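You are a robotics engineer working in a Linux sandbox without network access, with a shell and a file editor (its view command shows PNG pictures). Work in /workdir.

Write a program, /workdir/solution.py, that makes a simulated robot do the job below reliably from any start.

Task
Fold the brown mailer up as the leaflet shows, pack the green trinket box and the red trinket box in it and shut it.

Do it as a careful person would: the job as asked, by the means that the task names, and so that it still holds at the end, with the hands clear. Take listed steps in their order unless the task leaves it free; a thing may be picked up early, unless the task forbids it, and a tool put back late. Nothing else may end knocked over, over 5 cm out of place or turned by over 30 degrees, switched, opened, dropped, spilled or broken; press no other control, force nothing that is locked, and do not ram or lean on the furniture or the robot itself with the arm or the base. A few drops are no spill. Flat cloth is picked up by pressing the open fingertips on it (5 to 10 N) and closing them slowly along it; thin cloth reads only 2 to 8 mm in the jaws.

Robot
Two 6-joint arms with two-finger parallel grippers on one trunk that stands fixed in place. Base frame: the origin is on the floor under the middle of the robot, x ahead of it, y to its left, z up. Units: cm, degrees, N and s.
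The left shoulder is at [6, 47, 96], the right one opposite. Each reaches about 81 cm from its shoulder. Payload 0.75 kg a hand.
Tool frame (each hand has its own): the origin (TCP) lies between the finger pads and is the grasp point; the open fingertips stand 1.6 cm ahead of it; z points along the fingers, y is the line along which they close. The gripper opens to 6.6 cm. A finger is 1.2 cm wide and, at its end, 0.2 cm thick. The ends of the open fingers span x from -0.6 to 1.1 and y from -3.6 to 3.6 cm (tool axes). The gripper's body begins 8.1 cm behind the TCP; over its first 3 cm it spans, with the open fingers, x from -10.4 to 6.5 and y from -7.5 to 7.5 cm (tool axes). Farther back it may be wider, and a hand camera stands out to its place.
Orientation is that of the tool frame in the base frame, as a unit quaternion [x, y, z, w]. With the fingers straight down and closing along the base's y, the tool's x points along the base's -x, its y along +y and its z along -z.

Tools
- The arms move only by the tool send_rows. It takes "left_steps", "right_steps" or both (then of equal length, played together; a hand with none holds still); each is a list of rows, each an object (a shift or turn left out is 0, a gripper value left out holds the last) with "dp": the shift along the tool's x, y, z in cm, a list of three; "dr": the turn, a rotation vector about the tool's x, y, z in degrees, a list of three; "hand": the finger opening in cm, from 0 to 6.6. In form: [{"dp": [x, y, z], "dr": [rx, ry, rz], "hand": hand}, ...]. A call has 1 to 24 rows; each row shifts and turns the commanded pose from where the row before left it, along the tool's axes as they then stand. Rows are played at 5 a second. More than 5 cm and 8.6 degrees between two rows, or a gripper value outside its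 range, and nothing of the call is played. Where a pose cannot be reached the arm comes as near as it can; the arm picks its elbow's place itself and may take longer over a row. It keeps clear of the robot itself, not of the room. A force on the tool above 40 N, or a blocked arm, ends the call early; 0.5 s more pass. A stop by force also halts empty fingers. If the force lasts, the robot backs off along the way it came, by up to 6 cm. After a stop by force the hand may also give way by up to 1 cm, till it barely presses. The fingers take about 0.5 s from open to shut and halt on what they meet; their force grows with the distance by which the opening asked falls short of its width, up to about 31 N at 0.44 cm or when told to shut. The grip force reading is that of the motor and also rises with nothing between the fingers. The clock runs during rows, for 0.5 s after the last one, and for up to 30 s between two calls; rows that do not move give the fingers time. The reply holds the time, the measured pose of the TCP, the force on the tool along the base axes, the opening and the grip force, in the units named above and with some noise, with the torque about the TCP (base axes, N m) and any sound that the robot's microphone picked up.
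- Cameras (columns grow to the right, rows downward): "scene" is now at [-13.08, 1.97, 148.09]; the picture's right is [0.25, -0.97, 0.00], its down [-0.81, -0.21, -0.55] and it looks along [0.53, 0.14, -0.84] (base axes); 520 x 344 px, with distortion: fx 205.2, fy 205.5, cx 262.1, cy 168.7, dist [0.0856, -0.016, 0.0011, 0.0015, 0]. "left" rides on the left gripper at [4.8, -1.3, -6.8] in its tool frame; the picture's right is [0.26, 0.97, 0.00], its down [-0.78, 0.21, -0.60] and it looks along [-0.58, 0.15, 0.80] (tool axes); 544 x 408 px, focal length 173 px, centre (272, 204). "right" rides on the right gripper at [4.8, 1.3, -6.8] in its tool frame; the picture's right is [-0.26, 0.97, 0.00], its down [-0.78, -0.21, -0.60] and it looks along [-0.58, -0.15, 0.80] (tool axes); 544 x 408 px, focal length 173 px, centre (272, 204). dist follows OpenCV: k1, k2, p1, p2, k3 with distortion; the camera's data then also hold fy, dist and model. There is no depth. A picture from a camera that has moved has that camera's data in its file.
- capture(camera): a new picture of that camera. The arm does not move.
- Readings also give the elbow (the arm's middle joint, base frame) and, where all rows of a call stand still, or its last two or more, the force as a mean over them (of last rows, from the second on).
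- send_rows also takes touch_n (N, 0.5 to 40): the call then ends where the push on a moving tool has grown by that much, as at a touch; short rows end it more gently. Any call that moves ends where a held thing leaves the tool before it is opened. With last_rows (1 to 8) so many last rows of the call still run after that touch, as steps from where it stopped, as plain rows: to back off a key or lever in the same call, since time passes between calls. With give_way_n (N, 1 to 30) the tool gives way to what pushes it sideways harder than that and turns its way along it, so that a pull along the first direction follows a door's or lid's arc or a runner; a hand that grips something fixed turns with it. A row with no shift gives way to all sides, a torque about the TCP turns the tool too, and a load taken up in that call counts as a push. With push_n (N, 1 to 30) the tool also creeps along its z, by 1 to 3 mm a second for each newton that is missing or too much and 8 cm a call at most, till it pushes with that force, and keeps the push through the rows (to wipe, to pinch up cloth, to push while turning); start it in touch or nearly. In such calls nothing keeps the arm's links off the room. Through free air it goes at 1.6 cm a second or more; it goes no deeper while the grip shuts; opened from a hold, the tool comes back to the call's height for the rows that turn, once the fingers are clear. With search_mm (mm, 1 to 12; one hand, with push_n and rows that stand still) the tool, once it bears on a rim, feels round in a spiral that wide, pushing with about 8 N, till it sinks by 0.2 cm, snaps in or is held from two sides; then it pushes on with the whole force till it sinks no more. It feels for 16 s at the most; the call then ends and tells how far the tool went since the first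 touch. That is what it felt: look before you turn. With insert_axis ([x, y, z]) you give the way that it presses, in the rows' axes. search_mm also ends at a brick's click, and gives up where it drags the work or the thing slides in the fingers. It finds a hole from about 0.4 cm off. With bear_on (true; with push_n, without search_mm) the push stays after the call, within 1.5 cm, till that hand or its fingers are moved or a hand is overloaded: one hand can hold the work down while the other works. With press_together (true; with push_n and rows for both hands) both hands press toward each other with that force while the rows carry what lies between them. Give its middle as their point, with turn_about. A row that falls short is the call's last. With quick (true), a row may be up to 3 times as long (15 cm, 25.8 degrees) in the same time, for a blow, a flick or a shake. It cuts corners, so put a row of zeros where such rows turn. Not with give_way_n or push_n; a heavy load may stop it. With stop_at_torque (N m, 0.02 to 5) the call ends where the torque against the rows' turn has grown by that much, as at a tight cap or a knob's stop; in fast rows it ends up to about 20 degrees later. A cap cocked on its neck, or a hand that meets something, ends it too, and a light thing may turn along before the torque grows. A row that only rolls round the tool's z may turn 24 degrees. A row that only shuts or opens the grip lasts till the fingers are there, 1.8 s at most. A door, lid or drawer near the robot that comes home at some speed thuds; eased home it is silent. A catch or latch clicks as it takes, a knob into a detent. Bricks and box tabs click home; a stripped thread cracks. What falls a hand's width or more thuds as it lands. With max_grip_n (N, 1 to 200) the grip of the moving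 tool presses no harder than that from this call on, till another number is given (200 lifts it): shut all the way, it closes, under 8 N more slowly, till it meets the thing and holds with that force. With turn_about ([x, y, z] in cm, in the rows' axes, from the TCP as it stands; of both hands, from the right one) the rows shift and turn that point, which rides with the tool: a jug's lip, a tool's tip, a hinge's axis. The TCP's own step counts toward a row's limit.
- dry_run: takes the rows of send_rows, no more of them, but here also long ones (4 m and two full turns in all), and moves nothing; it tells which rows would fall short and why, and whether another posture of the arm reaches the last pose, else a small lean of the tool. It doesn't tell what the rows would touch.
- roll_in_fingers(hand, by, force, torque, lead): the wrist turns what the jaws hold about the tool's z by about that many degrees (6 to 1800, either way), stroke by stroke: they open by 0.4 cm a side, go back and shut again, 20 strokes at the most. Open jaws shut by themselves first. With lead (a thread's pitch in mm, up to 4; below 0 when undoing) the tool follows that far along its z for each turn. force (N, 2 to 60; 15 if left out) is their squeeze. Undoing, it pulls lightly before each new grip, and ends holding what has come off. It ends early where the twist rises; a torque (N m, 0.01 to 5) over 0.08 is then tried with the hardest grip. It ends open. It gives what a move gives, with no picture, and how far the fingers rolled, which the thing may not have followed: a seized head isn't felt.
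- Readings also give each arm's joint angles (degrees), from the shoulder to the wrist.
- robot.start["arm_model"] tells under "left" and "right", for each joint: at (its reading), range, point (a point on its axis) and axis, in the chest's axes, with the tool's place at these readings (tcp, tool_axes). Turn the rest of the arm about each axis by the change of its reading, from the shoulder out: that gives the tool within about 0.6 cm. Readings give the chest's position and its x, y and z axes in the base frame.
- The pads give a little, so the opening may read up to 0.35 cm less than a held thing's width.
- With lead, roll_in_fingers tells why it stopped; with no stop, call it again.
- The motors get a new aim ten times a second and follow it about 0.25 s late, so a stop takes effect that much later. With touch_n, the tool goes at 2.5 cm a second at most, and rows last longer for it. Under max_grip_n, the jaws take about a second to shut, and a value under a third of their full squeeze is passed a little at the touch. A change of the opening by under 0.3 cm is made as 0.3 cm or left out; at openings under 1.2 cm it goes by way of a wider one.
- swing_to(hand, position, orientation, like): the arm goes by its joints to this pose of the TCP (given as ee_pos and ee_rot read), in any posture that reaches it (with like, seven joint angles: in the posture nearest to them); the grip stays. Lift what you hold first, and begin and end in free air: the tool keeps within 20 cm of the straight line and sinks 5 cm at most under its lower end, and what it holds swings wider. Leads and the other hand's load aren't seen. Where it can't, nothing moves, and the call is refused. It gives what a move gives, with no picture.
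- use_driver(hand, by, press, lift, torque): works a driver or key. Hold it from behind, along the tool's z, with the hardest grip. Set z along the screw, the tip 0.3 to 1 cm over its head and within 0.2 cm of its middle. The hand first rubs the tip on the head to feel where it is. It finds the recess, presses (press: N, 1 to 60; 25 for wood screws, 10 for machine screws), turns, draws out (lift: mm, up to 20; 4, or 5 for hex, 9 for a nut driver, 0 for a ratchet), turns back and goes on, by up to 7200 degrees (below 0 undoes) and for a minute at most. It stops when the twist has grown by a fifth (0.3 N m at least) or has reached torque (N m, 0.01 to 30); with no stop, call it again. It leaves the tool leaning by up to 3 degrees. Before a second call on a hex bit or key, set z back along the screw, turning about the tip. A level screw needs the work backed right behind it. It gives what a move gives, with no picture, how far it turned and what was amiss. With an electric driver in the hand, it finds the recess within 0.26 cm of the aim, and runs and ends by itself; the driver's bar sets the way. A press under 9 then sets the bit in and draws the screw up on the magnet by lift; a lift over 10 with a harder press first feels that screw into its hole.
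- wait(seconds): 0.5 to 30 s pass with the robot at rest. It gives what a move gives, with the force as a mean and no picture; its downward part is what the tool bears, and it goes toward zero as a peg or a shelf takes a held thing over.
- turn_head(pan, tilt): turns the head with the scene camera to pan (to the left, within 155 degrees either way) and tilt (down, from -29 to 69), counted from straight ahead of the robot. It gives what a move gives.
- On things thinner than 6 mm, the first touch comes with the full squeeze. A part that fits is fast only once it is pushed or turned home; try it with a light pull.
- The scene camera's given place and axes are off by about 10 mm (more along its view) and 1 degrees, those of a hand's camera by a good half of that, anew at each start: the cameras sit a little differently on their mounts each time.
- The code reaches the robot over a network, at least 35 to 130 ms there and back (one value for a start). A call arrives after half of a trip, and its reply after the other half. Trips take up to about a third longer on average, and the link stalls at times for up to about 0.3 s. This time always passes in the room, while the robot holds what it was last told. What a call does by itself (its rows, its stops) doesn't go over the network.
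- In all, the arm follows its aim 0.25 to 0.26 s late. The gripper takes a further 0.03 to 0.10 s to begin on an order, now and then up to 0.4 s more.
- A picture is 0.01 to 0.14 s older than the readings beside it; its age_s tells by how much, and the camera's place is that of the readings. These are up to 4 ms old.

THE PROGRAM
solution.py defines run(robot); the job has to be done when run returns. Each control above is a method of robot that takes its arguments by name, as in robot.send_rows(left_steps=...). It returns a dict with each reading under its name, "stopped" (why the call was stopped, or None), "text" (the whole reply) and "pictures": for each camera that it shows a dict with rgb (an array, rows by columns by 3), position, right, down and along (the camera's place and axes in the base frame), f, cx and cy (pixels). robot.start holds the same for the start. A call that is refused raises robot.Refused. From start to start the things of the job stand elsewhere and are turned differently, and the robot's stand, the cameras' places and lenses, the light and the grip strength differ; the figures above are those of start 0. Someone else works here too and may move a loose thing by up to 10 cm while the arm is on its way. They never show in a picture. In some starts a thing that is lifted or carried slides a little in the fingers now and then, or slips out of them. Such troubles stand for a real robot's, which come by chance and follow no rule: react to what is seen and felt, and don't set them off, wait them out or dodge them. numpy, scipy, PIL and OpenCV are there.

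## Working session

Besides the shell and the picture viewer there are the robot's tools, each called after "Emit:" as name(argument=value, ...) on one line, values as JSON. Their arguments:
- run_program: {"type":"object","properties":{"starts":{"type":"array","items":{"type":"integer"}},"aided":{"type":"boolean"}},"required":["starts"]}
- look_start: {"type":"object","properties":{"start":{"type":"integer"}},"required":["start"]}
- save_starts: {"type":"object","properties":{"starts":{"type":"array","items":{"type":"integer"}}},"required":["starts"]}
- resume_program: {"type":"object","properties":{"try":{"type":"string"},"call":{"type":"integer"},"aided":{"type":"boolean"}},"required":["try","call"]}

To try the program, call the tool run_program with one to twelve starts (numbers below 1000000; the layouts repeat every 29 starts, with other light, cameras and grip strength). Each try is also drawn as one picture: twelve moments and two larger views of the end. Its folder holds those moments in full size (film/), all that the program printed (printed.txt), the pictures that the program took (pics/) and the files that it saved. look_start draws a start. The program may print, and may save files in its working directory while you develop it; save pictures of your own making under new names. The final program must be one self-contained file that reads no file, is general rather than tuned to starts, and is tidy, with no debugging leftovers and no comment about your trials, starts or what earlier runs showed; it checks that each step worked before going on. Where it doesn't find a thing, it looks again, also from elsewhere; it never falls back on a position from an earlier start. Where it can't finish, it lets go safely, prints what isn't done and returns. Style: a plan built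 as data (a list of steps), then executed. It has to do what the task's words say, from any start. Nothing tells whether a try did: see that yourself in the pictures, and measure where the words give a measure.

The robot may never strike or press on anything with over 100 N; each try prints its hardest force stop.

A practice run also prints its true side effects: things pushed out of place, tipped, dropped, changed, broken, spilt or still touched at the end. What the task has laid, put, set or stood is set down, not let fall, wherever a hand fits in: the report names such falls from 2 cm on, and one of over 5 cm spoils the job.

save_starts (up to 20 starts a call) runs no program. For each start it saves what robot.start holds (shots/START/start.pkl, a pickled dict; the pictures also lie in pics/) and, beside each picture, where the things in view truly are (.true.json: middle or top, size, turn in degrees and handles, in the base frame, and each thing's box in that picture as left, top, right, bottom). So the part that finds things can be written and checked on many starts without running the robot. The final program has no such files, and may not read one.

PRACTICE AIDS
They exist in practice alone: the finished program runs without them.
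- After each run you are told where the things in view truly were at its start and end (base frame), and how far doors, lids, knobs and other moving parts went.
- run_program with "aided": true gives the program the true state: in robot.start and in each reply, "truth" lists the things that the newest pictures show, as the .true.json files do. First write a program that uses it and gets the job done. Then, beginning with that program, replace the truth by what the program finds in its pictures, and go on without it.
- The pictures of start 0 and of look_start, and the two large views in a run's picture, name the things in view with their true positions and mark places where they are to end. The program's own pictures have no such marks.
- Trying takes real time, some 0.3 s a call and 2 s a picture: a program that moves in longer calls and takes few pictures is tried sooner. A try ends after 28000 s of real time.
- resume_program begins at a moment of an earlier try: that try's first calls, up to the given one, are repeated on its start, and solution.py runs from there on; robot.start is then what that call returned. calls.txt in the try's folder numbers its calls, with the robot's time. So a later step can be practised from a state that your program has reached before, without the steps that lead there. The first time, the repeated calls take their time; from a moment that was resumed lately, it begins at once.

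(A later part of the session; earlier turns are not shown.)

```bash
cd /workdir && d=$(ls -d runs/*_start85 | tail -1); echo $d; grep -v trinket $d/out.txt | sed -E 's/ (B|F|lbe|lfe|li|lw|lo|lt|rbe|rfe|ri|rw|ro|rt)=(8[789]|9[012])//g; s/^    f x\[[^]]*\]//' | cut -c1-130 | sed -n '13,$p'
```

```text
runs/074_start85
    mis [0, 3, 0] 2
  => L=9 T=20 |39.7 3.0 -73 | fit 0.0 0.0 0.0 [218, 256, 189] 
## fold the tuck flap 1055
  plan left cost 0.0 gap 1.00 z[0.0 0.5 -0.9] x[-1.0 0.0 0.0] 
    grip l1066 [-0.2 2.6 17.9] e[-2 1 0] F[-6 -1 0] o0.2 g33  |39.6 3.0 -72 t1
 l1067 [-0.1 2.6 17.8] e[-1 0 -1] F[-2 -1 7] o0.2 g32  |39.4 2.9 -72
 l1068 [-0.1 2.6 17.8] e[-1 0 -1] F[-3 -1 6] o0.2 g33 
 l1069 [-0.1 2.4 17.7] e[-1 0 -1] F[8 0 5] o0.2 g33 T=24 |39.4 2.9 -73
 l1070 [-0.1 2.1 17.4] e[-1 2 -1] F[1 0 6] o0.2 g33 L=11 T=37 |39.5 2.9 -72
 l1071 [-0.2 1.6 17.0] e[-2 6 0] F[3 -2 7] o0.2 g33 L=14 T=47 |39.6 3.1 -72
 l1072 [-0.4 1.1 16.2] e[-4 9 -2] F[2 -1 2] o0.2 g33 L=22 T=50 |40.6 3.6 -72
 l1073 [-0.6 0.4 15.4] e[-6 10 -4] F[-4 0 3] o0.2 g33 L=27 T=54 |40.9 4.0 -71
 l1074 [-0.5 1.8 16.6] e[-5 7 -5] F[0 -1 1] o0.2 g33 L=20 T=37 |41.1 3.9 -71
 l1075 [-0.5 2.8 17.3] e[-5 5 -4] F[0 0 1] o0.2 g34 L=17 T=20
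  => L=11 T=22 |41.0 3.9 -71 | fit 0.0 -0.1 -0.2 [254, 253, 178] 
## make room for the lid 1083
  plan left cost 4.0 gap 0.09 z[0.2 0.4 -0.9] x[0.3 0.8 0.5] hold [8.0 -3.0 5.9] z[-0.4 0.2 -0.9]
    hold r1094 [8.4 -3.0 5.8] e[1 0 0] F[0 -1 14] o0.0 g25  |41.0 3.8 -71 t2
    on l1103 [-3.1 -0.2 3.1] e[0 0 2] F[-2 0 9] o0.0 g26  |41.0 3.8 -71
    nudged 1.0 l1104 [-2.9 -0.1 3.0] e[1 -7 2] F[-7 -5 12] o0.0 g26 
    nudged 1.8 l1105 [-2.8 0.1 3.0] e[3 -6 2] F[-5 -6 10] o0.0 g26 
    nudged 2.6 l1106 [-2.7 0.3 3.1] e[4 -4 2] F[-7 -6 12] o0.0 g25 
    nudged 3.4 l1107 [-2.7 0.3 3.0] e[4 -4 2] F[2 -6 11] o0.0 g26 
    nudged 4.2 l1108 [-2.8 0.5 3.1] e[3 -2 2] F[-2 -3 8] o0.0 g26 
  => L=11 T=22 |41.0 3.8 -71 | fit 0.1 0.0 -0.1 [241, 275, 172] 
## fold the tuck flap 1117
  plan left cost 0.0 gap 1.00 z[0.0 0.6 -0.8] x[-1.0 0.0 0.0] 
    grip l1127 [-0.1 2.3 17.8] e[-1 0 0] F[-1 0 1] o0.2 g34 
 l1128 [-0.1 2.4 17.8] e[-1 1 0] F[-4 -2 7] o0.2 g33  |40.9 3.7 -71 t1
 l1129 [-0.1 2.4 17.8] e[-1 1 0] F[0 -1 10] o0.2 g33 
 l1130 [-0.1 2.4 17.8] e[-1 2 0] F[1 0 5] o0.2 g33 T=24
 l1131 [-0.1 2.0 17.4] e[-1 1 0] F[3 -1 7] o0.2 g33 L=14 T=36 |40.9 3.8 -71 t2
 l1132 [-0.2 1.6 17.0] e[-2 5 0] F[1 -1 8] o0.2 g33 T=46 |41.1 3.9 -71 t1
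 l1133 [-0.5 1.1 16.0] e[-5 9 -3] F[0 -1 5] o0.2 g33 L=24 T=48 |42.4 4.7 -70
 l1134 [-0.5 0.4 15.3] e[-5 10 -4] F[-3 -1 4] o0.2 g33 L=28 T=53 |42.6 4.9 -70
 l1135 [-0.5 1.5 16.4] e[-5 4 -6] F[-1 0 2] o0.2 g33 L=24 T=34 |42.8 4.8 -70
 l1136 [-0.5 2.6 17.2] e[-5 4 -5] F[0 -1 3] o0.2 g32 L=20 T=18
  => L=12 T=22 |42.5 4.9 -69 | fit 0.0 0.0 -0.5 [289, 275, 179] 
## fold the tuck flap 1144
  plan right cost 0.0 gap 1.00 z[0.0 0.6 -0.8] x[1.0 0.0 0.0] 
    grip r1153 [-0.1 1.9 17.8] e[-1 -1 1] F[0 1 0] o0.2 g33  |42.5 4.9 -70
 r1154 [-0.1 1.9 17.8] e[-1 0 1] F[-4 4 3] o0.2 g33 
 r1155 [-0.1 1.8 17.7] e[-1 -1 1] F[3 -6 1] o0.2 g33 
 r1156 [0.0 2.1 17.7] e[0 2 1] F[-5 6 5] o0.2 g33 T=26 |42.6 4.9 -70 t1
 r1157 [0.0 1.6 17.4] e[0 0 1] F[-6 4 3] o0.2 g33 T=36 |42.7 4.9 -70
 r1158 [0.6 1.5 16.8] e[6 5 -1] F[-3 2 2] o0.2 g33 L=17 T=43 |43.8 4.7 -71
 r1159 [1.1 1.0 15.9] e[11 8 -4] F[-1 0 2] o0.2 g33 L=24 T=48 |44.8 4.5 -72
 r1160 [1.2 0.3 15.5] e[12 9 -2] F[-2 1 2] o0.2 g33 L=26 T=54 |44.9 4.4 -72 t1
 r1161 [1.0 1.4 16.4] e[10 3 -6] F[2 -2 1] o0.2 g33 L=24 T=34 |45.2 4.7 -72
 r1162 [0.8 2.1 17.2] e[8 3 -3] F[6 -6 3] o0.2 g33 L=20 T=20 |44.8 4.6 -72
  => L=12 T=23 |44.6 4.6 -72 | fit -0.1 0.1 0.6 [248, 271, 138] 
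## tuck the lid in 1171
  plan left cost 0.3 gap 1.00 z[0.3 -0.2 -0.9] x[-0.9 -0.1 -0.3] 
 l1183 [0.0 3.7 18.3] e[0 0 0] F[9 6 1] o4.6 g0 
 l1184 [-1.1 3.5 16.4] e[-11 13 -8] F[7 6 2] o4.6 g0 L=20 T=26
 l1185 [-1.1 3.2 16.1] e[-11 15 -6] F[6 4 2] o4.6 g0 L=22
 l1186 [-1.0 2.7 15.7] e[-10 13 -3] F[6 4 2] o4.6 g0 L=26
 l1187 [-0.8 2.5 15.2] e[-8 11 -1] F[-1 1 6] o4.6 g0 L=28
 l1188 [-0.5 2.4 14.7] e[-5 10 0] F[-2 -1 4] o4.6 g1 L=31
 l1189 [-0.3 2.2 14.5] e[-3 6 5] F[-1 0 6] o4.6 g1 L=32 |44.8 4.4 -72
 l1190 [-0.3 1.2 13.0] e[-3 -3 -5] F[0 1 2] o3.4 g0 L=24 |41.9 3.4 -69
    glance  |41.7 3.3 -69 | fit 0.2 0.0 0.0 [82, 34, 197] T+89 WRONG
    seen L 24 T 116
 l1194 [-0.5 0.3 12.5] e[-5 -1 -4] F[7 3 0] o3.4 g0 L=18 |37.3 1.2 -64
 l1195 [-0.2 -1.0 11.9] e[-2 -2 0] F[6 2 0] o3.4 g0 L=21 |36.1 0.6 -60
 l1196 [-0.1 -1.8 11.0] e[-1 -1 3] F[6 2 0] o3.4 g0 L=29 T=28 |35.6 0.3 -61 t1
    glance  | fit 6.9 2.6 -7.1 [4, 0, 21] L+17 T+82 WRONG
    seen L 46 T 111
 l1200 [0.0 -2.8 10.0] e[0 -4 3] F[0 0 4] o3.1 g0 L=40 T=33 |35.7 0.3 -60
 l1201 [-0.1 -3.1 9.1] e[-1 -2 5] F[2 0 6] o3.1 g0 L=51 |35.8 0.3 -59
 l1202 [0.1 -3.2 8.5] e[1 0 8] F[0 0 6] o3.1 g0 L=60 T=29 |35.9 0.3 -60
 l1203 [0.2 -3.3 7.8] e[2 0 8] F[-1 0 6] o3.3 g0 L=76
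 l1204 [-0.4 -3.3 7.3] e[-4 4 2] F[2 1 0] o4.6 g0 L=83 T=26 |35.1 0.5 -59
 l1205 [-0.6 -4.1 7.5] e[-6 3 0] F[1 1 -1] o5.6 g0 L=74 |33.5 0.1 -59
 l1206 [-0.6 -4.7 7.6] e[-6 1 -2] F[-5 0 2] o6.2 g0 L=62 |32.4 -0.4 -58
 l1207 [-0.3 -5.2 6.9] e[-3 -1 1] F[-1 0 5] o6.2 g0 L=73 |32.3 -0.7 -59
 l1208 [-0.1 -5.4 6.0] e[-1 -1 4] F[-1 -1 9] o6.2 g0 L=87 |32.3 -0.9 -59
    press l1209 [-0.1 -5.4 6.0] e[-1 -1 4] F[-3 0 14] o6.2 g0 
    mis [0, 0, 0] 2
  => L=51 T=25 |32.0 -1.0 -60 | fit -0.1 -0.1 0.0 [115, 118, 155] 
## open the lid again 1215
  plan right cost 5.2 gap 0.75 z[-0.8 0.6 -0.2] x[-0.6 -0.7 0.2] hold [-8.0 -3.0 5.9] z[0.4 0.2 -0.9]
  MOVED 0.32 0.86 -1.5 -7.5 0.0
  TROUBLE the mailer has moved
    mis [6, 0, 9] 2
  => L=51 T=25 |32.0 -1.0 -60 | fit 0.0 0.0 0.2 [159, 166, 53] lw-14 WRONG
## fold the left lid wing 1229
  NOROOM there is no room for both hands
  => L=51 T=25 |32.0 -1.0 -60 | fit 0.0 0.0 -0.1 [124, 141, 99] rw-4 
## open the lid again 1235
  here 14.2
  place 37.5 3.5 -80.0 5.1
  place 36.0 5.0 -80.0 5.2
  plan right cost 7.2 gap -0.08 z[-0.5 0.0 -0.9] x[0.9 0.0 -0.5] hold [-8.5 10.6 5.9] z[0.3 -0.4 -0.9]
    drag l1250 [-8.1 2.3 5.9] e[1 1 0] F[-3 -4 8] o0.0 g23  |33.5 0.0 -66
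    drag r1250 [8.1 1.0 5.7] e[3 0 0] F[1 -6 7] o0.0 g26 
    drag l1251 [-8.3 4.3 5.9] e[0 0 0] F[-3 -4 9] o0.0 g24  |34.7 0.8 -70
    drag r1251 [7.9 1.9 5.7] e[3 -1 0] F[2 -8 9] o0.0 g26 
    drag l1252 [-8.3 6.5 5.9] e[1 2 0] F[-4 -4 10] o0.0 g24  |36.0 1.8 -74
    drag r1252 [7.6 3.0 5.7] e[3 0 0] F[2 -7 8] o0.0 g26 
    drag l1253 [-8.5 8.7 5.9] e[0 2 0] F[-3 -4 8] o0.0 g24  |37.2 2.7 -78
    drag r1253 [7.3 3.9 5.7] e[3 -2 0] F[3 -7 10] o0.0 g26 
    drag l1254 [-8.6 10.7 5.8] e[-1 1 0] F[-3 -5 9] o0.0 g24  |38.4 3.6 -82
    drag r1254 [6.8 4.8 5.7] e[2 -2 0] F[4 -8 10] o0.0 g26 
  => L=50 T=25 |38.4 3.6 -82 | fit 0.0 0.1 -0.1 [202, 190, 200] rw-4 
## open the lid again 1262
  here 4.6
  place 36.0 5.0 -80.0 5.5
  plan right cost 5.1 gap 0.79 z[-0.9 0.5 -0.2] x[-0.5 -0.8 0.3] hold [-8.0 -4.5 5.9] z[0.5 0.0 -0.9]
    hold l1270 [-8.1 -4.7 5.8] e[-1 0 0] F[-2 -1 14] o0.0 g26  |38.4 3.6 -82 t1
    glance  | fit 0.0 0.0 0.2 [45, 187, 152] rw-3 
  plan right cost 1.6 gap 0.79 z[-0.9 0.5 -0.2] x[-0.5 -0.8 0.3] 
 r1283 [-0.1 -4.7 13.1] e[-1 0 1] F[0 -1 0] o0.2 g34 T=22 |38.4 3.6 -82
 r1284 [-0.1 -3.4 14.7] e[-1 0 1] F[0 -2 -2] o0.2 g33 L=42
 r1285 [-0.1 -2.1 15.8] e[-1 -3 0] F[-4 0 -4] o0.2 g33 L=35 T=20 |38.4 3.6 -81
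 r1286 [-0.1 -0.3 17.0] e[-1 -2 1] F[-1 -2 -1] o0.2 g33 L=26 |38.4 3.6 -82
 r1287 [-0.1 1.7 17.8] e[-1 0 2] F[1 -5 2] o0.2 g33 L=17
 r1288 [-0.1 3.4 18.3] e[-1 -2 2] F[1 -6 3] o0.2 g33 L=9
 r1289 [-0.1 5.4 18.6] e[-1 -2 3] F[1 -4 4] o0.2 g33 L=1
 r1290 [-0.1 7.5 18.5] e[-1 0 4] F[2 -5 3] o0.2 g33 L=-9
 r1291 [-0.2 4.4 18.5] e[-2 -1 3] F[-3 5 0] o0.2 g33 L=4
    mis [40, 31, 28] 3
  => L=9 T=20 |38.4 3.6 -82 | fit 0.1 0.0 0.4 [7, 10, 69] 
## fold the tuck flap 1302
  plan left cost 0.0 gap 1.00 z[0.0 0.5 -0.9] x[-1.0 0.0 0.0] 
    grip l1309 [-0.1 3.0 17.8] e[-1 -1 -2] F[0 0 0] o0.2 g33 
 l1310 [0.0 3.0 17.7] e[0 -1 -3] F[3 1 4] o0.2 g33 L=13 |38.2 3.4 -82 t2
 l1311 [-0.1 2.9 17.7] e[-1 -1 -3] F[-4 -1 0] o0.2 g33 L=12 |38.3 3.5 -82 t1
 l1312 [-0.1 2.9 17.5] e[-1 1 -4] F[6 1 4] o0.2 g33 L=19 |38.3 3.5 -82 t6
 l1313 [-0.2 2.2 16.8] e[-2 3 -7] F[1 0 5] o0.2 g33 L=30 T=28 |38.9 3.7 -81 t10
 l1314 [-0.4 1.7 16.0] e[-4 6 -9] F[1 -1 1] o0.2 g33 L=28 T=33 |40.6 4.2 -80
 l1315 [-0.6 0.9 15.4] e[-6 8 -9] F[-1 0 2] o0.2 g33 L=32 T=39 |41.0 4.6 -80 t1
 l1316 [-0.6 0.3 15.0] e[-6 10 -7] F[-2 -1 2] o0.2 g33 L=36 T=41 |42.2 4.8 -80 t6
 l1317 [-0.7 1.6 15.8] e[-7 5 -12] F[0 0 0] o0.2 g33 L=31 T=27 |41.1 4.7 -80 t1
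 l1318 [-0.6 3.3 17.0] e[-6 4 -8] F[-7 -2 3] o0.2 g33 L=23 T=12
  => L=20 T=21 |41.0 4.5 -80 | fit 0.0 0.1 -0.8 [224, 297, 142] 
## fold the tuck flap 1326
  plan left cost 0.0 gap 1.00 z[0.0 0.6 -0.8] x[-1.0 0.0 0.0] 
    grip l1335 [-0.1 0.5 17.1] e[-1 0 -1] F[-2 0 1] o0.2 g33 
 l1336 [-0.1 0.6 17.0] e[-1 0 -2] F[-5 -3 5] o0.2 g33 L=24 T=19 |41.0 4.5 -80 t2
 l1337 [-0.1 0.5 16.9] e[-1 0 -2] F[3 -2 4] o0.2 g33 
 l1338 [-0.2 0.6 16.9] e[-2 2 -2] F[2 0 4] o0.2 g33 T=22
 l1339 [-0.7 0.9 16.1] e[-7 7 -7] F[0 -1 3] o0.2 g33 L=29 T=26 |42.8 5.5 -79
 l1340 [-0.9 1.0 15.6] e[-9 10 -8] F[2 -1 1] o0.2 g33 L=31 T=34 |43.3 5.8 -79
 l1341 [-1.0 1.2 15.3] e[-10 13 -9] F[1 0 1] o0.2 g33 L=33 T=40 |43.9 6.2 -79
 l1342 [-1.1 0.7 14.8] e[-11 13 -9] F[-5 -1 1] o0.2 g33 L=37 T=42 |44.5 6.5 -79 t2
 l1343 [-1.0 1.1 15.3] e[-10 11 -12] F[0 0 0] o0.2 g33 T=27 |44.2 6.3 -79 t1
 l1344 [-0.9 1.2 16.1] e[-9 9 -9] F[1 1 0] o0.2 g33 L=31 T=15 |43.4 5.9 -79
    mis [9, 13, 7] 1
  => L=20 T=22 |43.3 5.8 -79 | fit 0.0 0.0 0.1 [223, 281, 126] 
## open the lid again 1352
  plan left cost 1.1 gap 1.00 z[0.2 0.7 -0.7] x[-1.0 0.1 -0.1] hold [8.0 -3.0 5.9] z[-0.4 0.2 -0.9]
    hold r1360 [8.1 -2.9 5.8] e[0 0 0] F[2 -5 13] o0.0 g26  |43.3 5.8 -79 t1
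    glance  | fit 0.1 -0.3 -0.2 [244, 25, 107] 
  plan left cost 0.0 gap 0.97 z[0.2 0.7 -0.7] x[-1.0 0.1 -0.1] 
 l1373 [0.0 0.4 17.2] e[0 0 1] F[-2 -1 3] o0.2 g33  |43.3 5.8 -79
 l1374 [0.0 2.4 17.9] e[0 3 1] F[-4 -3 2] o0.2 g33 L=12
 l1375 [0.0 4.3 18.2] e[0 4 1] F[-6 -3 2] o0.2 g32 L=3 T=24
 l1376 [-0.1 5.8 18.3] e[-1 1 1] F[-7 -4 1] o0.2 g33 L=-4 T=22
 l1377 [-0.1 7.8 18.2] e[-1 3 1] F[-6 -3 2] o0.2 g33 L=-12
 l1378 [0.1 4.5 18.4] e[1 1 2] F[4 3 2] o0.2 g33 L=3 |43.4 5.8 -79 t1
    mis [34, 21, 15] 3
  => L=6 T=20 |43.4 5.8 -80 | fit -0.1 0.0 0.2 [84, 75, 13] L-6 T+12 WRONG
## bend the tuck flap further 1389
  plan left cost 0.8 gap 1.00 z[0.3 0.5 -0.8] x[-0.9 0.2 -0.3] hold [8.0 -3.0 5.8] z[-0.2 0.0 -1.0]
    hold r1395 [8.0 -2.8 5.7] e[0 0 0] F[3 -6 11] o0.0 g23 
    glance  | fit 0.1 -0.2 1.0 [148, 26, 132] L-6 T+13 WRONG
  plan left cost 0.5 gap 1.00 z[0.3 0.5 -0.8] x[-0.9 0.2 -0.3] 
 l1407 [-3.0 4.3 17.9] e[0 -3 -1] F[-1 0 -1] o0.2 g33 L=4 T=29 |43.4 5.9 -79
 l1408 [-3.0 5.3 18.0] e[0 -2 0] F[-4 -4 1] o0.2 g33 L=-0
 l1409 [-3.1 5.2 17.8] e[-1 1 0] F[6 1 0] o0.2 g33 T=42
 l1410 [-2.9 5.0 17.6] e[1 2 1] F[0 -1 0] o0.2 g33 T=54
 l1411 [-2.9 4.8 17.3] e[1 2 1] F[1 -2 1] o0.2 g33 T=65
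 l1412 [-2.9 4.7 16.9] e[1 2 2] F[0 -1 1] o0.2 g33 T=78
 l1413 [-2.9 4.8 16.5] e[1 3 2] F[-5 -1 3] o0.2 g33 T=91
 l1414 [-3.0 4.3 17.1] e[0 1 0] F[1 -2 0] o0.2 g33 L=2 T=67
 l1415 [-3.0 3.6 17.6] e[0 -2 -1] F[-1 -1 -1] o0.2 g33 L=6 T=44
  => L=7 T=43 |43.6 6.0 -79 | fit 0.2 -0.1 -0.5 [215, 239, 168] 
## tuck the lid in 1425
  plan left cost 0.5 gap 1.00 z[0.3 -0.2 -0.9] x[-0.9 -0.1 -0.3] 
 l1434 [0.2 4.7 18.1] e[2 1 -1] F[8 7 0] o4.6 g0 
 l1435 [0.2 3.9 17.8] e[2 0 -1] F[7 7 0] o4.6 g0 L=11
 l1436 [0.1 2.7 16.8] e[1 -1 -3] F[7 6 1] o4.6 g0 L=19 T=45
 l1437 [0.0 2.3 16.1] e[0 2 -2] F[6 4 2] o4.6 g0 L=23 T=48
 l1438 [-0.2 2.0 15.3] e[-2 2 -1] F[6 4 3] o4.6 g1 L=28
 l1439 [-0.3 2.0 14.5] e[-3 1 -3] F[-1 -1 3] o4.6 g1 L=35 |44.2 6.2 -80
 l1440 [-0.3 2.1 13.9] e[-3 1 -3] F[-5 -5 2] o4.6 g0 L=40 |45.0 6.3 -81
 l1441 [0.0 1.7 13.3] e[0 -1 -3] F[-1 0 3] o3.5 g0 L=45 |46.0 6.2 -81
    glance  | fit -0.1 0.1 0.5 [101, 0, 146] T+75 WRONG
    seen L 43 T 122
 l1445 [0.2 0.0 12.4] e[2 -4 -4] F[6 4 1] o3.5 g1 L=52 |47.7 6.2 -82
 l1446 [0.0 -0.7 11.9] e[0 0 1] F[6 4 0] o3.4 g0 L=56 T=47
 l1447 [0.1 -1.8 10.9] e[1 -1 2] F[4 3 0] o3.4 g0 L=62 |47.9 6.3 -82
    glance  | fit -0.7 0.1 0.1 [9, 0, 51] L-8 T+67 WRONG
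    seen L 54 T 114
 l1451 [0.4 -2.8 9.8] e[4 -5 2] F[0 -1 3] o3.5 g0 L=68 |48.7 6.1 -82
 l1452 [0.1 -3.1 8.4] e[1 -3 -2] F[2 0 1] o3.4 g0 L=75 |49.0 6.3 -82
 l1453 [-0.1 -3.1 7.9] e[-1 0 2] F[0 0 2] o3.4 g0 L=78 |49.3 6.4 -83
 l1454 [-0.1 -3.4 7.1] e[-1 -1 2] F[0 -1 3] o3.4 g0 L=81
 l1455 [-0.4 -3.7 6.8] e[-4 0 -3] F[0 -1 -2] o4.6 g0 L=78 |49.6 6.5 -83
 l1456 [-0.3 -4.3 7.2] e[-3 1 -2] F[-4 -2 2] o5.6 g0 T=45
 l1457 [-0.2 -4.8 7.6] e[-2 1 -1] F[-4 -2 3] o6.2 g1  |49.3 6.4 -83
 l1458 [0.1 -4.9 6.8] e[1 2 1] F[0 1 2] o6.2 g0 L=83 |49.3 6.3 -82
 l1459 [0.2 -5.0 6.2] e[2 2 6] F[-3 1 8] o6.2 g0 L=86 T=36
    press l1460 [0.2 -5.1 6.1] e[2 2 5] F[-2 -1 15] o6.2 g1 T=27 |49.2 6.1 -82
  => L=50 T=34 |48.2 6.3 -81 | fit -0.1 0.0 0.7 [210, 234, 163] 
## open the lid again 1467
  plan left cost 3.0 gap 1.00 z[0.3 0.9 -0.2] x[-0.9 0.3 -0.1] hold [8.0 -4.5 5.9] z[-0.5 0.0 -0.9]
    hold r1475 [8.5 -4.5 5.7] e[1 0 0] F[-2 3 11] o0.0 g26  |48.2 6.3 -81 t1
    glance  |48.2 6.3 -80 t1 | fit 0.2 -0.1 -1.6 [156, 50, 99] 
  plan left cost 0.5 gap 1.00 z[0.3 0.9 -0.2] x[-0.9 0.3 -0.1] 
 l1489 [-3.1 -4.7 12.8] e[-1 1 0] F[4 3 -4] o0.2 g33 L=52 T=23 |48.3 6.2 -81 t1
 l1490 [-3.2 -3.5 14.1] e[-2 1 0] F[-1 0 -3] o0.2 g33 L=43 T=30
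 l1491 [-3.1 -1.9 15.5] e[-1 1 1] F[-1 -1 -2] o0.2 g33 L=34
 l1492 [-3.0 -0.3 16.6] e[0 1 0] F[-1 -1 -1] o0.2 g33 L=26
 l1493 [-3.0 1.3 17.4] e[0 -1 0] F[-1 -1 -1] o0.2 g33 L=19 |48.4 6.0 -82 t1
 l1494 [-2.9 3.3 17.9] e[1 0 0] F[-5 -3 3] o0.2 g33 L=10
 l1495 [-3.0 5.3 18.2] e[0 1 1] F[-5 -3 4] o0.2 g33 L=0
 l1496 [-3.0 7.5 18.1] e[0 2 1] F[-6 -3 3] o0.2 g33 L=-10 |48.5 6.0 -82
 l1497 [-2.9 3.9 18.1] e[1 -3 1] F[1 3 2] o0.2 g33 L=6 T=27 |48.4 6.0 -82 t1
    mis [31, 18, 18] 3
  => L=9 T=34 |48.5 5.9 -83 | fit 0.2 0.0 0.2 [38, 27, 18] 
## make room for the lid 1507
  plan right cost 4.6 gap -0.14 z[-0.2 0.4 -0.9] x[-0.8 -0.6 -0.1] hold [-8.0 -3.0 5.8] z[0.2 0.1 -1.0]
    hold l1517 [-8.1 -3.2 5.8] e[0 0 0] F[-2 -1 12] o0.0 g24 
    on r1525 [3.7 -1.1 2.7] e[1 1 -1] F[1 -2 4] o0.0 g26 
    nudged 1.0 r1526 [3.2 -0.4 2.7] e[1 -3 -1] F[7 -8 7] o0.0 g25 
    nudged 1.8 r1527 [3.2 -0.4 2.7] e[1 -3 -1] F[6 -7 6] o0.0 g25 
    nudged 2.6 r1528 [3.2 -0.2 2.7] e[1 0 -1] F[5 -8 4] o0.0 g26 
  => L=9 T=34 |48.5 5.9 -83 | fit 0.0 -0.1 0.1 [246, 253, 124] 
## make room for the lid 1536
  plan left cost 2.0 gap 0.85 z[0.1 0.5 -0.9] x[0.1 0.9 0.5] hold [8.0 -3.0 5.9] z[-0.5 0.0 -0.9]
    hold r1543 [8.3 -3.0 5.7] e[0 0 0] F[-1 1 11] o0.0 g26 
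    on l1551 [-3.0 0.4 3.1] e[0 1 2] F[-5 -4 8] o0.0 g26 
    nudged 1.0 l1552 [-1.7 0.4 3.3] e[5 1 4] F[-2 0 9] o0.0 g26 
  => L=9 T=34 |48.5 5.8 -83 | fit 0.0 0.1 0.0 [232, 256, 125] 
## make room for the lid 1561
  plan left cost 2.7 gap 0.84 z[0.1 0.5 -0.9] x[0.1 0.9 0.5] hold [8.0 -3.0 5.9] z[-0.5 0.0 -0.9]
    hold r1567 [8.0 -3.1 5.9] e[0 0 0] F[1 -3 12] o0.0 g26 
    on l1575 [-2.9 0.3 3.0] e[1 0 2] F[-1 -3 8] o0.0 g24 
    nudged 1.0 l1576 [-2.0 0.3 3.2] e[2 0 4] F[-5 -1 6] o0.0 g24 
  => L=9 T=34 |48.6 5.8 -83 | fit 0.0 0.0 -0.1 [242, 239, 127] 
## bend the tuck flap further 1585
  plan left cost 1.1 gap 1.00 z[0.3 0.6 -0.7] x[-0.9 0.2 -0.2] hold [8.0 -3.0 5.9] z[-0.5 0.0 -0.9]
    hold r1595 [8.6 -3.1 5.7] e[2 0 0] F[0 1 12] o0.0 g26  |48.6 5.8 -83 t2
    glance  |48.6 5.8 -82 t2 | fit 0.1 -0.4 -0.8 [201, 57, 111] 
  plan left cost 0.2 gap 1.00 z[0.3 0.6 -0.7] x[-0.9 0.2 -0.3] 
 l1607 [0.0 2.8 17.8] e[0 2 1] F[0 -1 5] o0.2 g33  |48.5 5.8 -82 t1
 l1608 [-0.1 5.8 18.2] e[-1 3 1] F[-4 -4 2] o0.2 g32 L=-5
 l1609 [-0.2 5.7 17.9] e[-2 5 1] F[4 3 0] o0.2 g33 L=-6 T=47
 l1610 [-0.3 5.2 17.6] e[-3 4 1] F[2 0 1] o0.2 g33 T=58 |48.3 5.8 -81 t1
 l1611 [-0.2 5.0 17.3] e[-2 4 1] F[1 -1 3] o0.2 g33 T=70
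 l1612 [-0.2 4.9 16.9] e[-2 4 2] F[0 0 2] o0.2 g33 L=-5 T=82
 l1613 [-0.2 4.7 16.5] e[-2 3 2] F[-4 -3 4] o0.2 g33 T=94
 l1614 [-0.3 4.5 17.2] e[-3 4 1] F[-1 -1 -2] o0.2 g33 L=-2 T=72 |48.3 5.7 -81
 l1615 [0.1 3.4 17.8] e[1 -4 1] F[-1 -1 0] o0.2 g33 L=6 T=45 |48.5 5.7 -82 t1
  => L=8 T=44 |48.5 5.6 -82 | fit 0.0 0.1 -0.6 [234, 216, 164] 
## make room for the lid 1626
  plan left cost 2.4 gap 0.87 z[0.1 0.5 -0.9] x[0.1 0.9 0.5] hold [8.0 -4.5 5.9] z[-0.5 0.0 -0.9]
    hold r1637 [8.2 -4.6 5.8] e[1 0 0] F[1 0 13] o0.0 g23  |48.5 5.6 -82 t1
    on l1645 [-3.0 0.2 3.1] e[1 -1 2] F[-1 -2 5] o0.0 g26  |48.4 5.6 -82
    nudged 1.0 l1646 [-2.5 0.5 3.1] e[-3 2 2] F[-8 -4 8] o0.0 g25 
    nudged 1.8 l1647 [-2.2 0.4 3.1] e[-1 2 2] F[-4 0 6] o0.0 g26 
  => L=9 T=44 |48.5 5.6 -82 | fit 0.0 -0.1 -0.1 [243, 229, 163] 
## tuck the lid in 1657
  NOROOM there is no room for the hand
  => L=9 T=44 |48.5 5.6 -82 | fit 0.0 0.1 0.2 [268, 250, 165] 
## tuck the lid in 1665
  here 69.5
  place 37.5 3.5 -80.0 inf
  place 36.0 5.0 -80.0 inf
  place 36.0 3.5 -68.0 inf
  place 37.5 5.0 -92.0 inf
  place 37.5 6.5 -80.0 inf
  place 34.5 5.0 -68.0 inf
  place 34.5 6.5 -80.0 inf
  place 36.0 6.5 -92.0 inf
  place 36.0 6.5 -68.0 inf
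  place 36.0 8.0 -80.0 inf
  place 37.5 5.0 -104.0 inf
  place 34.5 3.5 -56.0 inf
  NOROOM there is no room for the hand
  => L=9 T=44 |48.5 5.6 -82 | fit 0.0 0.0 0.0 [261, 240, 162] 
## tuck the lid in 1673
  here 69.5
  place 37.5 3.5 -80.0 inf
  place 36.0 5.0 -80.0 inf
  place 36.0 3.5 -68.0 inf
  place 37.5 5.0 -92.0 inf
  place 37.5 6.5 -80.0 inf
  place 34.5 5.0 -68.0 inf
  place 34.5 6.5 -80.0 inf
  place 36.0 6.5 -92.0 inf
  place 36.0 6.5 -68.0 inf
  place 36.0 8.0 -80.0 inf
  place 37.5 5.0 -104.0 inf
  place 34.5 3.5 -56.0 inf
  NOROOM there is no room for the hand
  => L=9 T=44 |48.5 5.6 -82 | fit 0.0 0.0 0.0 [272, 235, 164] 
## tuck the lid in 1681
  here 69.5
  place 37.5 3.5 -80.0 inf
  place 36.0 5.0 -80.0 inf
  place 36.0 3.5 -68.0 inf
  place 37.5 5.0 -92.0 inf
  place 37.5 6.5 -80.0 inf
  place 34.5 5.0 -68.0 inf
  place 34.5 6.5 -80.0 inf
  place 36.0 6.5 -92.0 inf
  place 36.0 6.5 -68.0 inf
  place 36.0 8.0 -80.0 inf
  place 37.5 5.0 -104.0 inf
  place 34.5 3.5 -56.0 inf
  NOROOM there is no room for the hand
  => L=9 T=44 |48.5 5.6 -82 | fit 0.0 0.0 0.0 [256, 236, 162] 
## tuck the lid in 1689
  here 69.5
  place 37.5 3.5 -80.0 inf
  place 36.0 5.0 -80.0 inf
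  place 36.0 3.5 -68.0 inf
  place 37.5 5.0 -92.0 inf
  place 37.5 6.5 -80.0 inf
  place 34.5 5.0 -68.0 inf
  place 34.5 6.5 -80.0 inf
  place 36.0 6.5 -92.0 inf
  place 36.0 6.5 -68.0 inf
  place 36.0 8.0 -80.0 inf
  place 37.5 5.0 -104.0 inf
  place 34.5 3.5 -56.0 inf
  NOROOM there is no room for the hand
  => L=9 T=44 |48.5 5.6 -82 | fit 0.1 0.0 -0.1 [209, 241, 162] 
## tuck the lid in 1697
  here 69.5
  place 37.5 3.5 -80.0 inf
  place 36.0 5.0 -80.0 inf
  place 36.0 3.5 -68.0 inf
  place 37.5 5.0 -92.0 inf
  place 37.5 6.5 -80.0 inf
  place 34.5 5.0 -68.0 inf
  place 34.5 6.5 -80.0 inf
  place 36.0 6.5 -92.0 inf
  place 36.0 6.5 -68.0 inf
  place 36.0 8.0 -80.0 inf
  place 37.5 5.0 -104.0 inf
  place 34.5 3.5 -56.0 inf
  NOROOM there is no room for the hand
  => L=9 T=44 |48.5 5.6 -82 | fit -0.1 0.0 0.0 [245, 249, 161] 
## tuck the lid in 1705
  here 69.5
  place 37.5 3.5 -80.0 inf
  place 36.0 5.0 -80.0 inf
  place 36.0 3.5 -68.0 inf
  place 37.5 5.0 -92.0 inf
  place 37.5 6.5 -80.0 inf
  place 34.5 5.0 -68.0 inf
  place 34.5 6.5 -80.0 inf
  place 36.0 6.5 -92.0 inf
  place 36.0 6.5 -68.0 inf
  place 36.0 8.0 -80.0 inf
  place 37.5 5.0 -104.0 inf
  place 34.5 3.5 -56.0 inf
  NOROOM there is no room for the hand
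  => L=9 T=44 |48.5 5.6 -82 | fit 0.0 -0.1 0.1 [194, 242, 154] 
## tuck the lid in 1713
  here 69.5
  place 37.5 3.5 -80.0 inf
  place 36.0 5.0 -80.0 inf
  place 36.0 3.5 -68.0 inf
  place 37.5 5.0 -92.0 inf
  place 37.5 6.5 -80.0 inf
  place 34.5 5.0 -68.0 inf
  place 34.5 6.5 -80.0 inf
  place 36.0 6.5 -92.0 inf
  place 36.0 6.5 -68.0 inf
  place 36.0 8.0 -80.0 inf
  place 37.5 5.0 -104.0 inf
  place 34.5 3.5 -56.0 inf
  NOROOM there is no room for the hand
  => L=9 T=44 |48.5 5.6 -82 | fit -0.1 0.0 0.1 [257, 253, 162] 
## tuck the lid in 1721
  here 69.5
  place 37.5 3.5 -80.0 inf
  place 36.0 5.0 -80.0 inf
  place 36.0 3.5 -68.0 inf
  place 37.5 5.0 -92.0 inf
  place 37.5 6.5 -80.0 inf
  place 34.5 5.0 -68.0 inf
  place 34.5 6.5 -80.0 inf
  place 36.0 6.5 -92.0 inf
  place 36.0 6.5 -68.0 inf
  place 36.0 8.0 -80.0 inf
  place 37.5 5.0 -104.0 inf
  place 34.5 3.5 -56.0 inf
  NOROOM there is no room for the hand
  => L=9 T=44 |48.5 5.6 -82 | fit 0.0 0.0 0.0 [260, 242, 161] 
## tuck the lid in 1729
  here 69.5
  place 37.5 3.5 -80.0 inf
  place 36.0 5.0 -80.0 inf
  place 36.0 3.5 -68.0 inf
  place 37.5 5.0 -92.0 inf
  place 37.5 6.5 -80.0 inf
  place 34.5 5.0 -68.0 inf
  place 34.5 6.5 -80.0 inf
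  place 36.0 6.5 -92.0 inf
  place 36.0 6.5 -68.0 inf
  place 36.0 8.0 -80.0 inf
  place 37.5 5.0 -104.0 inf
  place 34.5 3.5 -56.0 inf
  NOROOM there is no room for the hand
  => L=9 T=44 |48.5 5.6 -82 | fit 0.0 0.0 0.0 [258, 235, 157] 
## tuck the lid in 1737
  here 69.5
  place 37.5 3.5 -80.0 inf
  place 36.0 5.0 -80.0 inf
  place 36.0 3.5 -68.0 inf
  place 37.5 5.0 -92.0 inf
  place 37.5 6.5 -80.0 inf
  place 34.5 5.0 -68.0 inf
  place 34.5 6.5 -80.0 inf
  place 36.0 6.5 -92.0 inf
  place 36.0 6.5 -68.0 inf
  place 36.0 8.0 -80.0 inf
  place 37.5 5.0 -104.0 inf
  place 34.5 3.5 -56.0 inf
  NOROOM there is no room for the hand
  => L=9 T=44 |48.5 5.6 -82 | fit 0.1 0.0 -0.2 [221, 236, 157] 
## tuck the lid in 1745
  here 69.5
  place 37.5 3.5 -80.0 inf
  place 36.0 5.0 -80.0 inf
  place 36.0 3.5 -68.0 inf
  place 37.5 5.0 -92.0 inf
  place 37.5 6.5 -80.0 inf
  place 34.5 5.0 -68.0 inf
  place 34.5 6.5 -80.0 inf
  place 36.0 6.5 -92.0 inf
  place 36.0 6.5 -68.0 inf
  place 36.0 8.0 -80.0 inf
  place 37.5 5.0 -104.0 inf
  place 34.5 3.5 -56.0 inf
  NOROOM there is no room for the hand
  => L=9 T=44 |48.5 5.6 -82 | fit 0.0 0.0 0.2 [196, 248, 148] 
## tuck the lid in 1753
  here 69.5
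  place 37.5 3.5 -80.0 inf
  place 36.0 5.0 -80.0 inf
  place 36.0 3.5 -68.0 inf
  place 37.5 5.0 -92.0 inf
  place 37.5 6.5 -80.0 inf
  place 34.5 5.0 -68.0 inf
  place 34.5 6.5 -80.0 inf
  place 36.0 6.5 -92.0 inf
  place 36.0 6.5 -68.0 inf
  place 36.0 8.0 -80.0 inf
  place 37.5 5.0 -104.0 inf
  place 34.5 3.5 -56.0 inf
  NOROOM there is no room for the hand
  => L=9 T=44 |48.5 5.6 -82 | fit -0.1 0.0 0.1 [244, 250, 159] 
## tuck the lid in 1761
  here 69.5
  place 37.5 3.5 -80.0 inf
  place 36.0 5.0 -80.0 inf
  place 36.0 3.5 -68.0 inf
  place 37.5 5.0 -92.0 inf
  place 37.5 6.5 -80.0 inf
  place 34.5 5.0 -68.0 inf
  place 34.5 6.5 -80.0 inf
  place 36.0 6.5 -92.0 inf
  place 36.0 6.5 -68.0 inf
  place 36.0 8.0 -80.0 inf
  place 37.5 5.0 -104.0 inf
  place 34.5 3.5 -56.0 inf
  NOROOM there is no room for the hand
  => L=9 T=44 |48.5 5.6 -82 | fit 0.0 0.0 0.0 [258, 249, 158] 
## tuck the lid in 1769
  here 69.5
  place 37.5 3.5 -80.0 inf
  place 36.0 5.0 -80.0 inf
  place 36.0 3.5 -68.0 inf
  place 37.5 5.0 -92.0 inf
  place 37.5 6.5 -80.0 inf
  place 34.5 5.0 -68.0 inf
  place 34.5 6.5 -80.0 inf
  place 36.0 6.5 -92.0 inf
  place 36.0 6.5 -68.0 inf
  place 36.0 8.0 -80.0 inf
  place 37.5 5.0 -104.0 inf
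  place 34.5 3.5 -56.0 inf
  NOROOM there is no room for the hand
  => L=9 T=44 |48.5 5.6 -82 | fit 0.1 0.0 -0.1 [186, 238, 150] 
## tuck the lid in 1777
GIVE UP Traceback (most recent call last):
  File "solution.py", line 1783, in run
    execute(rig, w, PLAN)
    ~~~~~~~^^^^^^^^^^^^^^
  File "solution.py", line 1763, in execute
    if w.tries[step.what] > 9: raise Trouble('could not ' + step.what)
                               ^^^^^^^^^^^^^^^^^^^^^^^^^^^^^^^^^^^^^^^
<run_path>.Trouble: could not tuck the lid in

## put the board back 1780
  here 9.5
  place 37.5 3.5 -80.0 inf
  place 36.0 5.0 -80.0 inf
  place 36.0 3.5 -68.0 inf
  place 37.5 5.0 -92.0 inf
  place 37.5 6.5 -80.0 inf
  place 34.5 5.0 -68.0 inf
  place 34.5 6.5 -80.0 inf
  place 36.0 6.5 -92.0 inf
  place 36.0 6.5 -68.0 inf
  place 36.0 8.0 -80.0 inf
  place 37.5 5.0 -104.0 inf
  place 34.5 3.5 -56.0 inf
    board 0.68 55.2 -20.1 74.6 105
    astray -4.0 18.0 0.0 -1.0
  plan right cost 5.4 gap -0.23 z[-0.5 0.1 -0.9] x[-0.9 0.1 0.5] 
    on r1794 [26.5 0.7 1.0] e[-9 -3 1] F[-3 -12 13] o2.0 g1 
    drawn r1796 [10.0 0.4 1.0] e[10 10 1] F[6 -5 8] o2.0 g0  |47.5 10.9 -81
    board 0.64 52.9 -4.0 74.6 99
    board 0.59 28.6 -10.9 74.6 135
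    board 0.20 68.0 8.6 74.6 132
  TROUBLE the board is nowhere to be seen
    mis [49, 23, 24] 3
  => L=10 T=44 |47.5 10.9 -81 | fit 0.0 -0.1 0.5 [214, 211, 139] 
END calls 792 real 1663 s cpu 257 s
```

```bash
cd /workdir && wc -l v2/*.py && cat v2/steps.py && cat v2/main.py
```

```text
   155 v2/arm.py
    34 v2/base.py
    74 v2/board.py
    72 v2/calib.py
    11 v2/ed.py
   216 v2/fold.py
   124 v2/hold.py
    25 v2/kin.py
     7 v2/lib.py
   105 v2/lid.py
    53 v2/main.py
    85 v2/model.py
   139 v2/pack.py
   196 v2/plan.py
   124 v2/rec.py
    84 v2/scene.py
    84 v2/shift.py
   130 v2/sight.py
    31 v2/steps.py
     7 v2/t_chain.py
    13 v2/t_track.py
    77 v2/track.py
    40 v2/util.py
   103 v2/vision.py
     7 v2/x_drop.py
     5 v2/x_look.py
     9 v2/x_sab.py
     1 v2/x_short.py
     3 v2/x_short2.py
    13 v2/x_swing.py
  2027 total

Step = collections.namedtuple('Step', 'what stage plan action subject result done')
def side_steps(side, word, stage):
    flap = side + 'o', side + 't', side + 'i'; shape = lambda *angles, **more: dict(zip(flap, angles), **more)
    return [Step('lift the %s side flap off the table' % word, stage, plan_lift, lift, (flap[2], 82), shape(5, 20, 4), lambda w: not lying(w.m, flap[2]) or rolled_in(w.m, side)),
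            Step('raise the %s outer wall' % word, stage, plan_lift, lift, (flap[2], 82), shape(35, 30, 5), lambda w: w.m[flap[0]] > 27),
            Step('roll the %s inner wall over the ears' % word, stage, plan_roll, roll_side, (side,), shape(90, 90, 90, F=89, B=88), lambda w: rolled_in(w.m, side)),
            Step('press the %s wall home' % word, stage, plan_seat, seat, (side,), shape(90, 90, 90), lambda w: seated(w, side))]
def ear_step(ear, words, **more):
    return Step('fold the %s ear in' % words, 'walls', plan_ear, fold_ear, (ear,), {ear: 90, **more}, lambda w: w.m[ear] > (74 if ear[1] == 'f' else 79) or w.m[ear[0] + 'o'] > 24)
def wing_step(wing, word):
    return Step('fold the %s lid wing' % word, 'lid', plan_wing, fold_wing, (wing,), {wing: 89}, lambda w: w.m[wing] > 80 or w.m['L'] > 68)
BOARD_BACK = Step('put the board back', 'lid', None, put_back, (), {}, board_is_back)
PLAN = [Step('draw the board aside', None, None, park, (), {}, lambda w: w.parked or w.tries['draw the board aside'] > 2),
        Step('lift the front wall off the table', 'blank', plan_lift, lift, ('F', 162), dict(F=13), lambda w: not lying(w.m, 'F')),
        Step('raise the front wall', 'blank', plan_lift, lift, ('F', 162), dict(F=85, lfe=-36, rfe=-36), lambda w: w.m['F'] > 62),
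        Step('lift a back ear as a handle', 'blank', plan_lift, lift, ('lbe', 172), dict(lbe=13), lambda w: not lying(w.m, 'lbe') or w.m['B'] > 15),
        Step('crease that ear', 'blank', plan_lift, lift, ('lbe', 172), dict(lbe=88), lambda w: w.m['lbe'] > 72 or w.m['B'] > 15),
        Step('raise the back wall', 'blank', plan_back, raise_back, (), dict(B=45), lambda w: w.m['B'] > 36 or w.m['rbe'] > 45),
        ear_step('rbe', 'right back', B=35), ear_step('rfe', 'right front', F=85), ear_step('lfe', 'left front', F=85),
        *side_steps('r', 'right', 'walls'), ear_step('lbe', 'left back'), *side_steps('l', 'left', 'box'),
        *[Step('pack the %s trinket box' % which, 'lid', None, pack, (), {}, lambda w, n=n: len(w.packed - w.fallen) >= n) for n, which in ((1, 'first'), (2, 'second'))],
        Step('make room for the lid', 'lid', plan_nudge, nudge, (), {}, lambda w: lid_has_room(w) or w.tries['make room for the lid'] > 4),
        wing_step('lw', 'left'), wing_step('rw', 'right'),
        Step('fold the tuck flap', 'lid', plan_tuck, fold_tuck, (), dict(T=36), lambda w: w.m['T'] > 22 or w.m['L'] > 68),
        Step('open the lid again', 'lid', plan_open, open_lid, (), dict(L=2, T=50), lambda w: not 14 < w.m['L'] <= 68),
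        Step('bend the tuck flap further', 'lid', plan_open, open_lid, (), dict(L=2, T=47),
             lambda w: w.m['T'] - w.m['L'] > 33 or w.m['L'] > 14 or w.tries['bend the tuck flap further'] > 3),
        Step('tuck the lid in', 'lid', plan_lid, shut_lid, (), dict(L=90, T=89), lambda w: w.m['L'] > 68),
        Step('press the lid shut', 'lid', plan_press, press_lid, (), dict(L=91, T=89), lambda w: w.lid_down and w.m['L'] > 79),
        BOARD_BACK]

def recover(rig, w):
    """Stop pushing, let go of the mailer and draw the hands back from it."""
    near = [a for a in rig.arms if np.linalg.norm(cloud_of(w.m)[0] - a.pose()[0], axis=1).min() < 7 or w.room(Posture(a, a.q, a.opening)) < 1.0]
    for a in rig.arms: a.gripping, a.held = False, None
    with contextlib.suppress(Trouble):
        if near: rig.play({a: [(a.q, min(6.6, a.opening + 1.5) if a.opening > 0.1 else None, np.zeros(3))] * 3 for a in near}, max_grip_n=200)
    for a in near:
        with contextlib.suppress(Trouble): withdraw(rig, a, -6 * a.pose()[1][:, 2])
def attempt(rig, w, step, ahead, settled):
    """One go at a step, or at sliding the mailer to where the steps ahead can be done. Returns whether the step itself was tried."""
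    if not settled:
        path = better_place(rig, w, ahead)
        if path and slide(rig, w, path): return False
    stroke = step.plan(rig, w, *step.subject) if step.plan else None
    if stroke: describe(w, stroke)
    heard = rig.clicks
    try: step.action(rig, w, stroke, *step.subject)
    finally: w.clicks[step.subject[0] if step.subject else None] += rig.clicks - heard
    w.m = w.m.copy(**step.result)
    return True
def execute(rig, w, plan):
    while True:
        todo = [step for step in plan if not step.done(w)]
        if not todo: return
        step = todo[0]; checkpoint(rig, w); log('##', step.what, BASE[0] + len(LOG) - 1); before = w.m
        if step.plan is plan_lid and edge_room(w, w.m) < 0.3: w.stage = None
        settled = w.stage == step.stage; w.tries[step.what] += settled or 0.4
        if w.tries[step.what] > 9: raise Trouble('could not ' + step.what)
        try:
            if attempt(rig, w, step, [later for later in todo if later.stage == step.stage], settled): w.stage = step.stage
        except NoRoom as trouble:
            log('  NOROOM', trouble); w.stage = None; recover(rig, w)
        except Trouble as trouble:
            log('  TROUBLE', trouble); recover(rig, w)
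        look(rig, w, {name: (before[name], angle) for name, angle in step.result.items()})
        w.failed, w.tried = [] if step.done(w) else w.failed + w.tried, []
        if stop_here(step, w): checkpoint(rig, w); return
def give_up(rig, w, trouble):
    """Let go, and leave the board where it was."""
    print('Giving up:', trouble); log('GIVE UP', traceback.format_exc()); recover(rig, w)
    if isinstance(trouble, Lost): w.lid_down = False
    for _ in range(2):
        with contextlib.suppress(Trouble, Lost): execute(rig, w, [BOARD_BACK])
def run(robot):
    resumed(robot); rig, w = Rig(robot), World(Mailer([40, 10, TABLE_Z + THICK / 2], np.eye(3)))
    try:
        if not restore(rig, w): survey(rig, w); look(rig, w, {})
        execute(rig, w, PLAN)
    except Exception as trouble: give_up(rig, w, trouble)
    save_log()
    with_both(rig, w, w.m.pos, lambda a: stand_by(rig, w, a)); left = [step.what for step in PLAN if not step.done(w)]
    print('Not done: ' + '; '.join(left) if left else 'The mailer is folded, packed and shut.')
```

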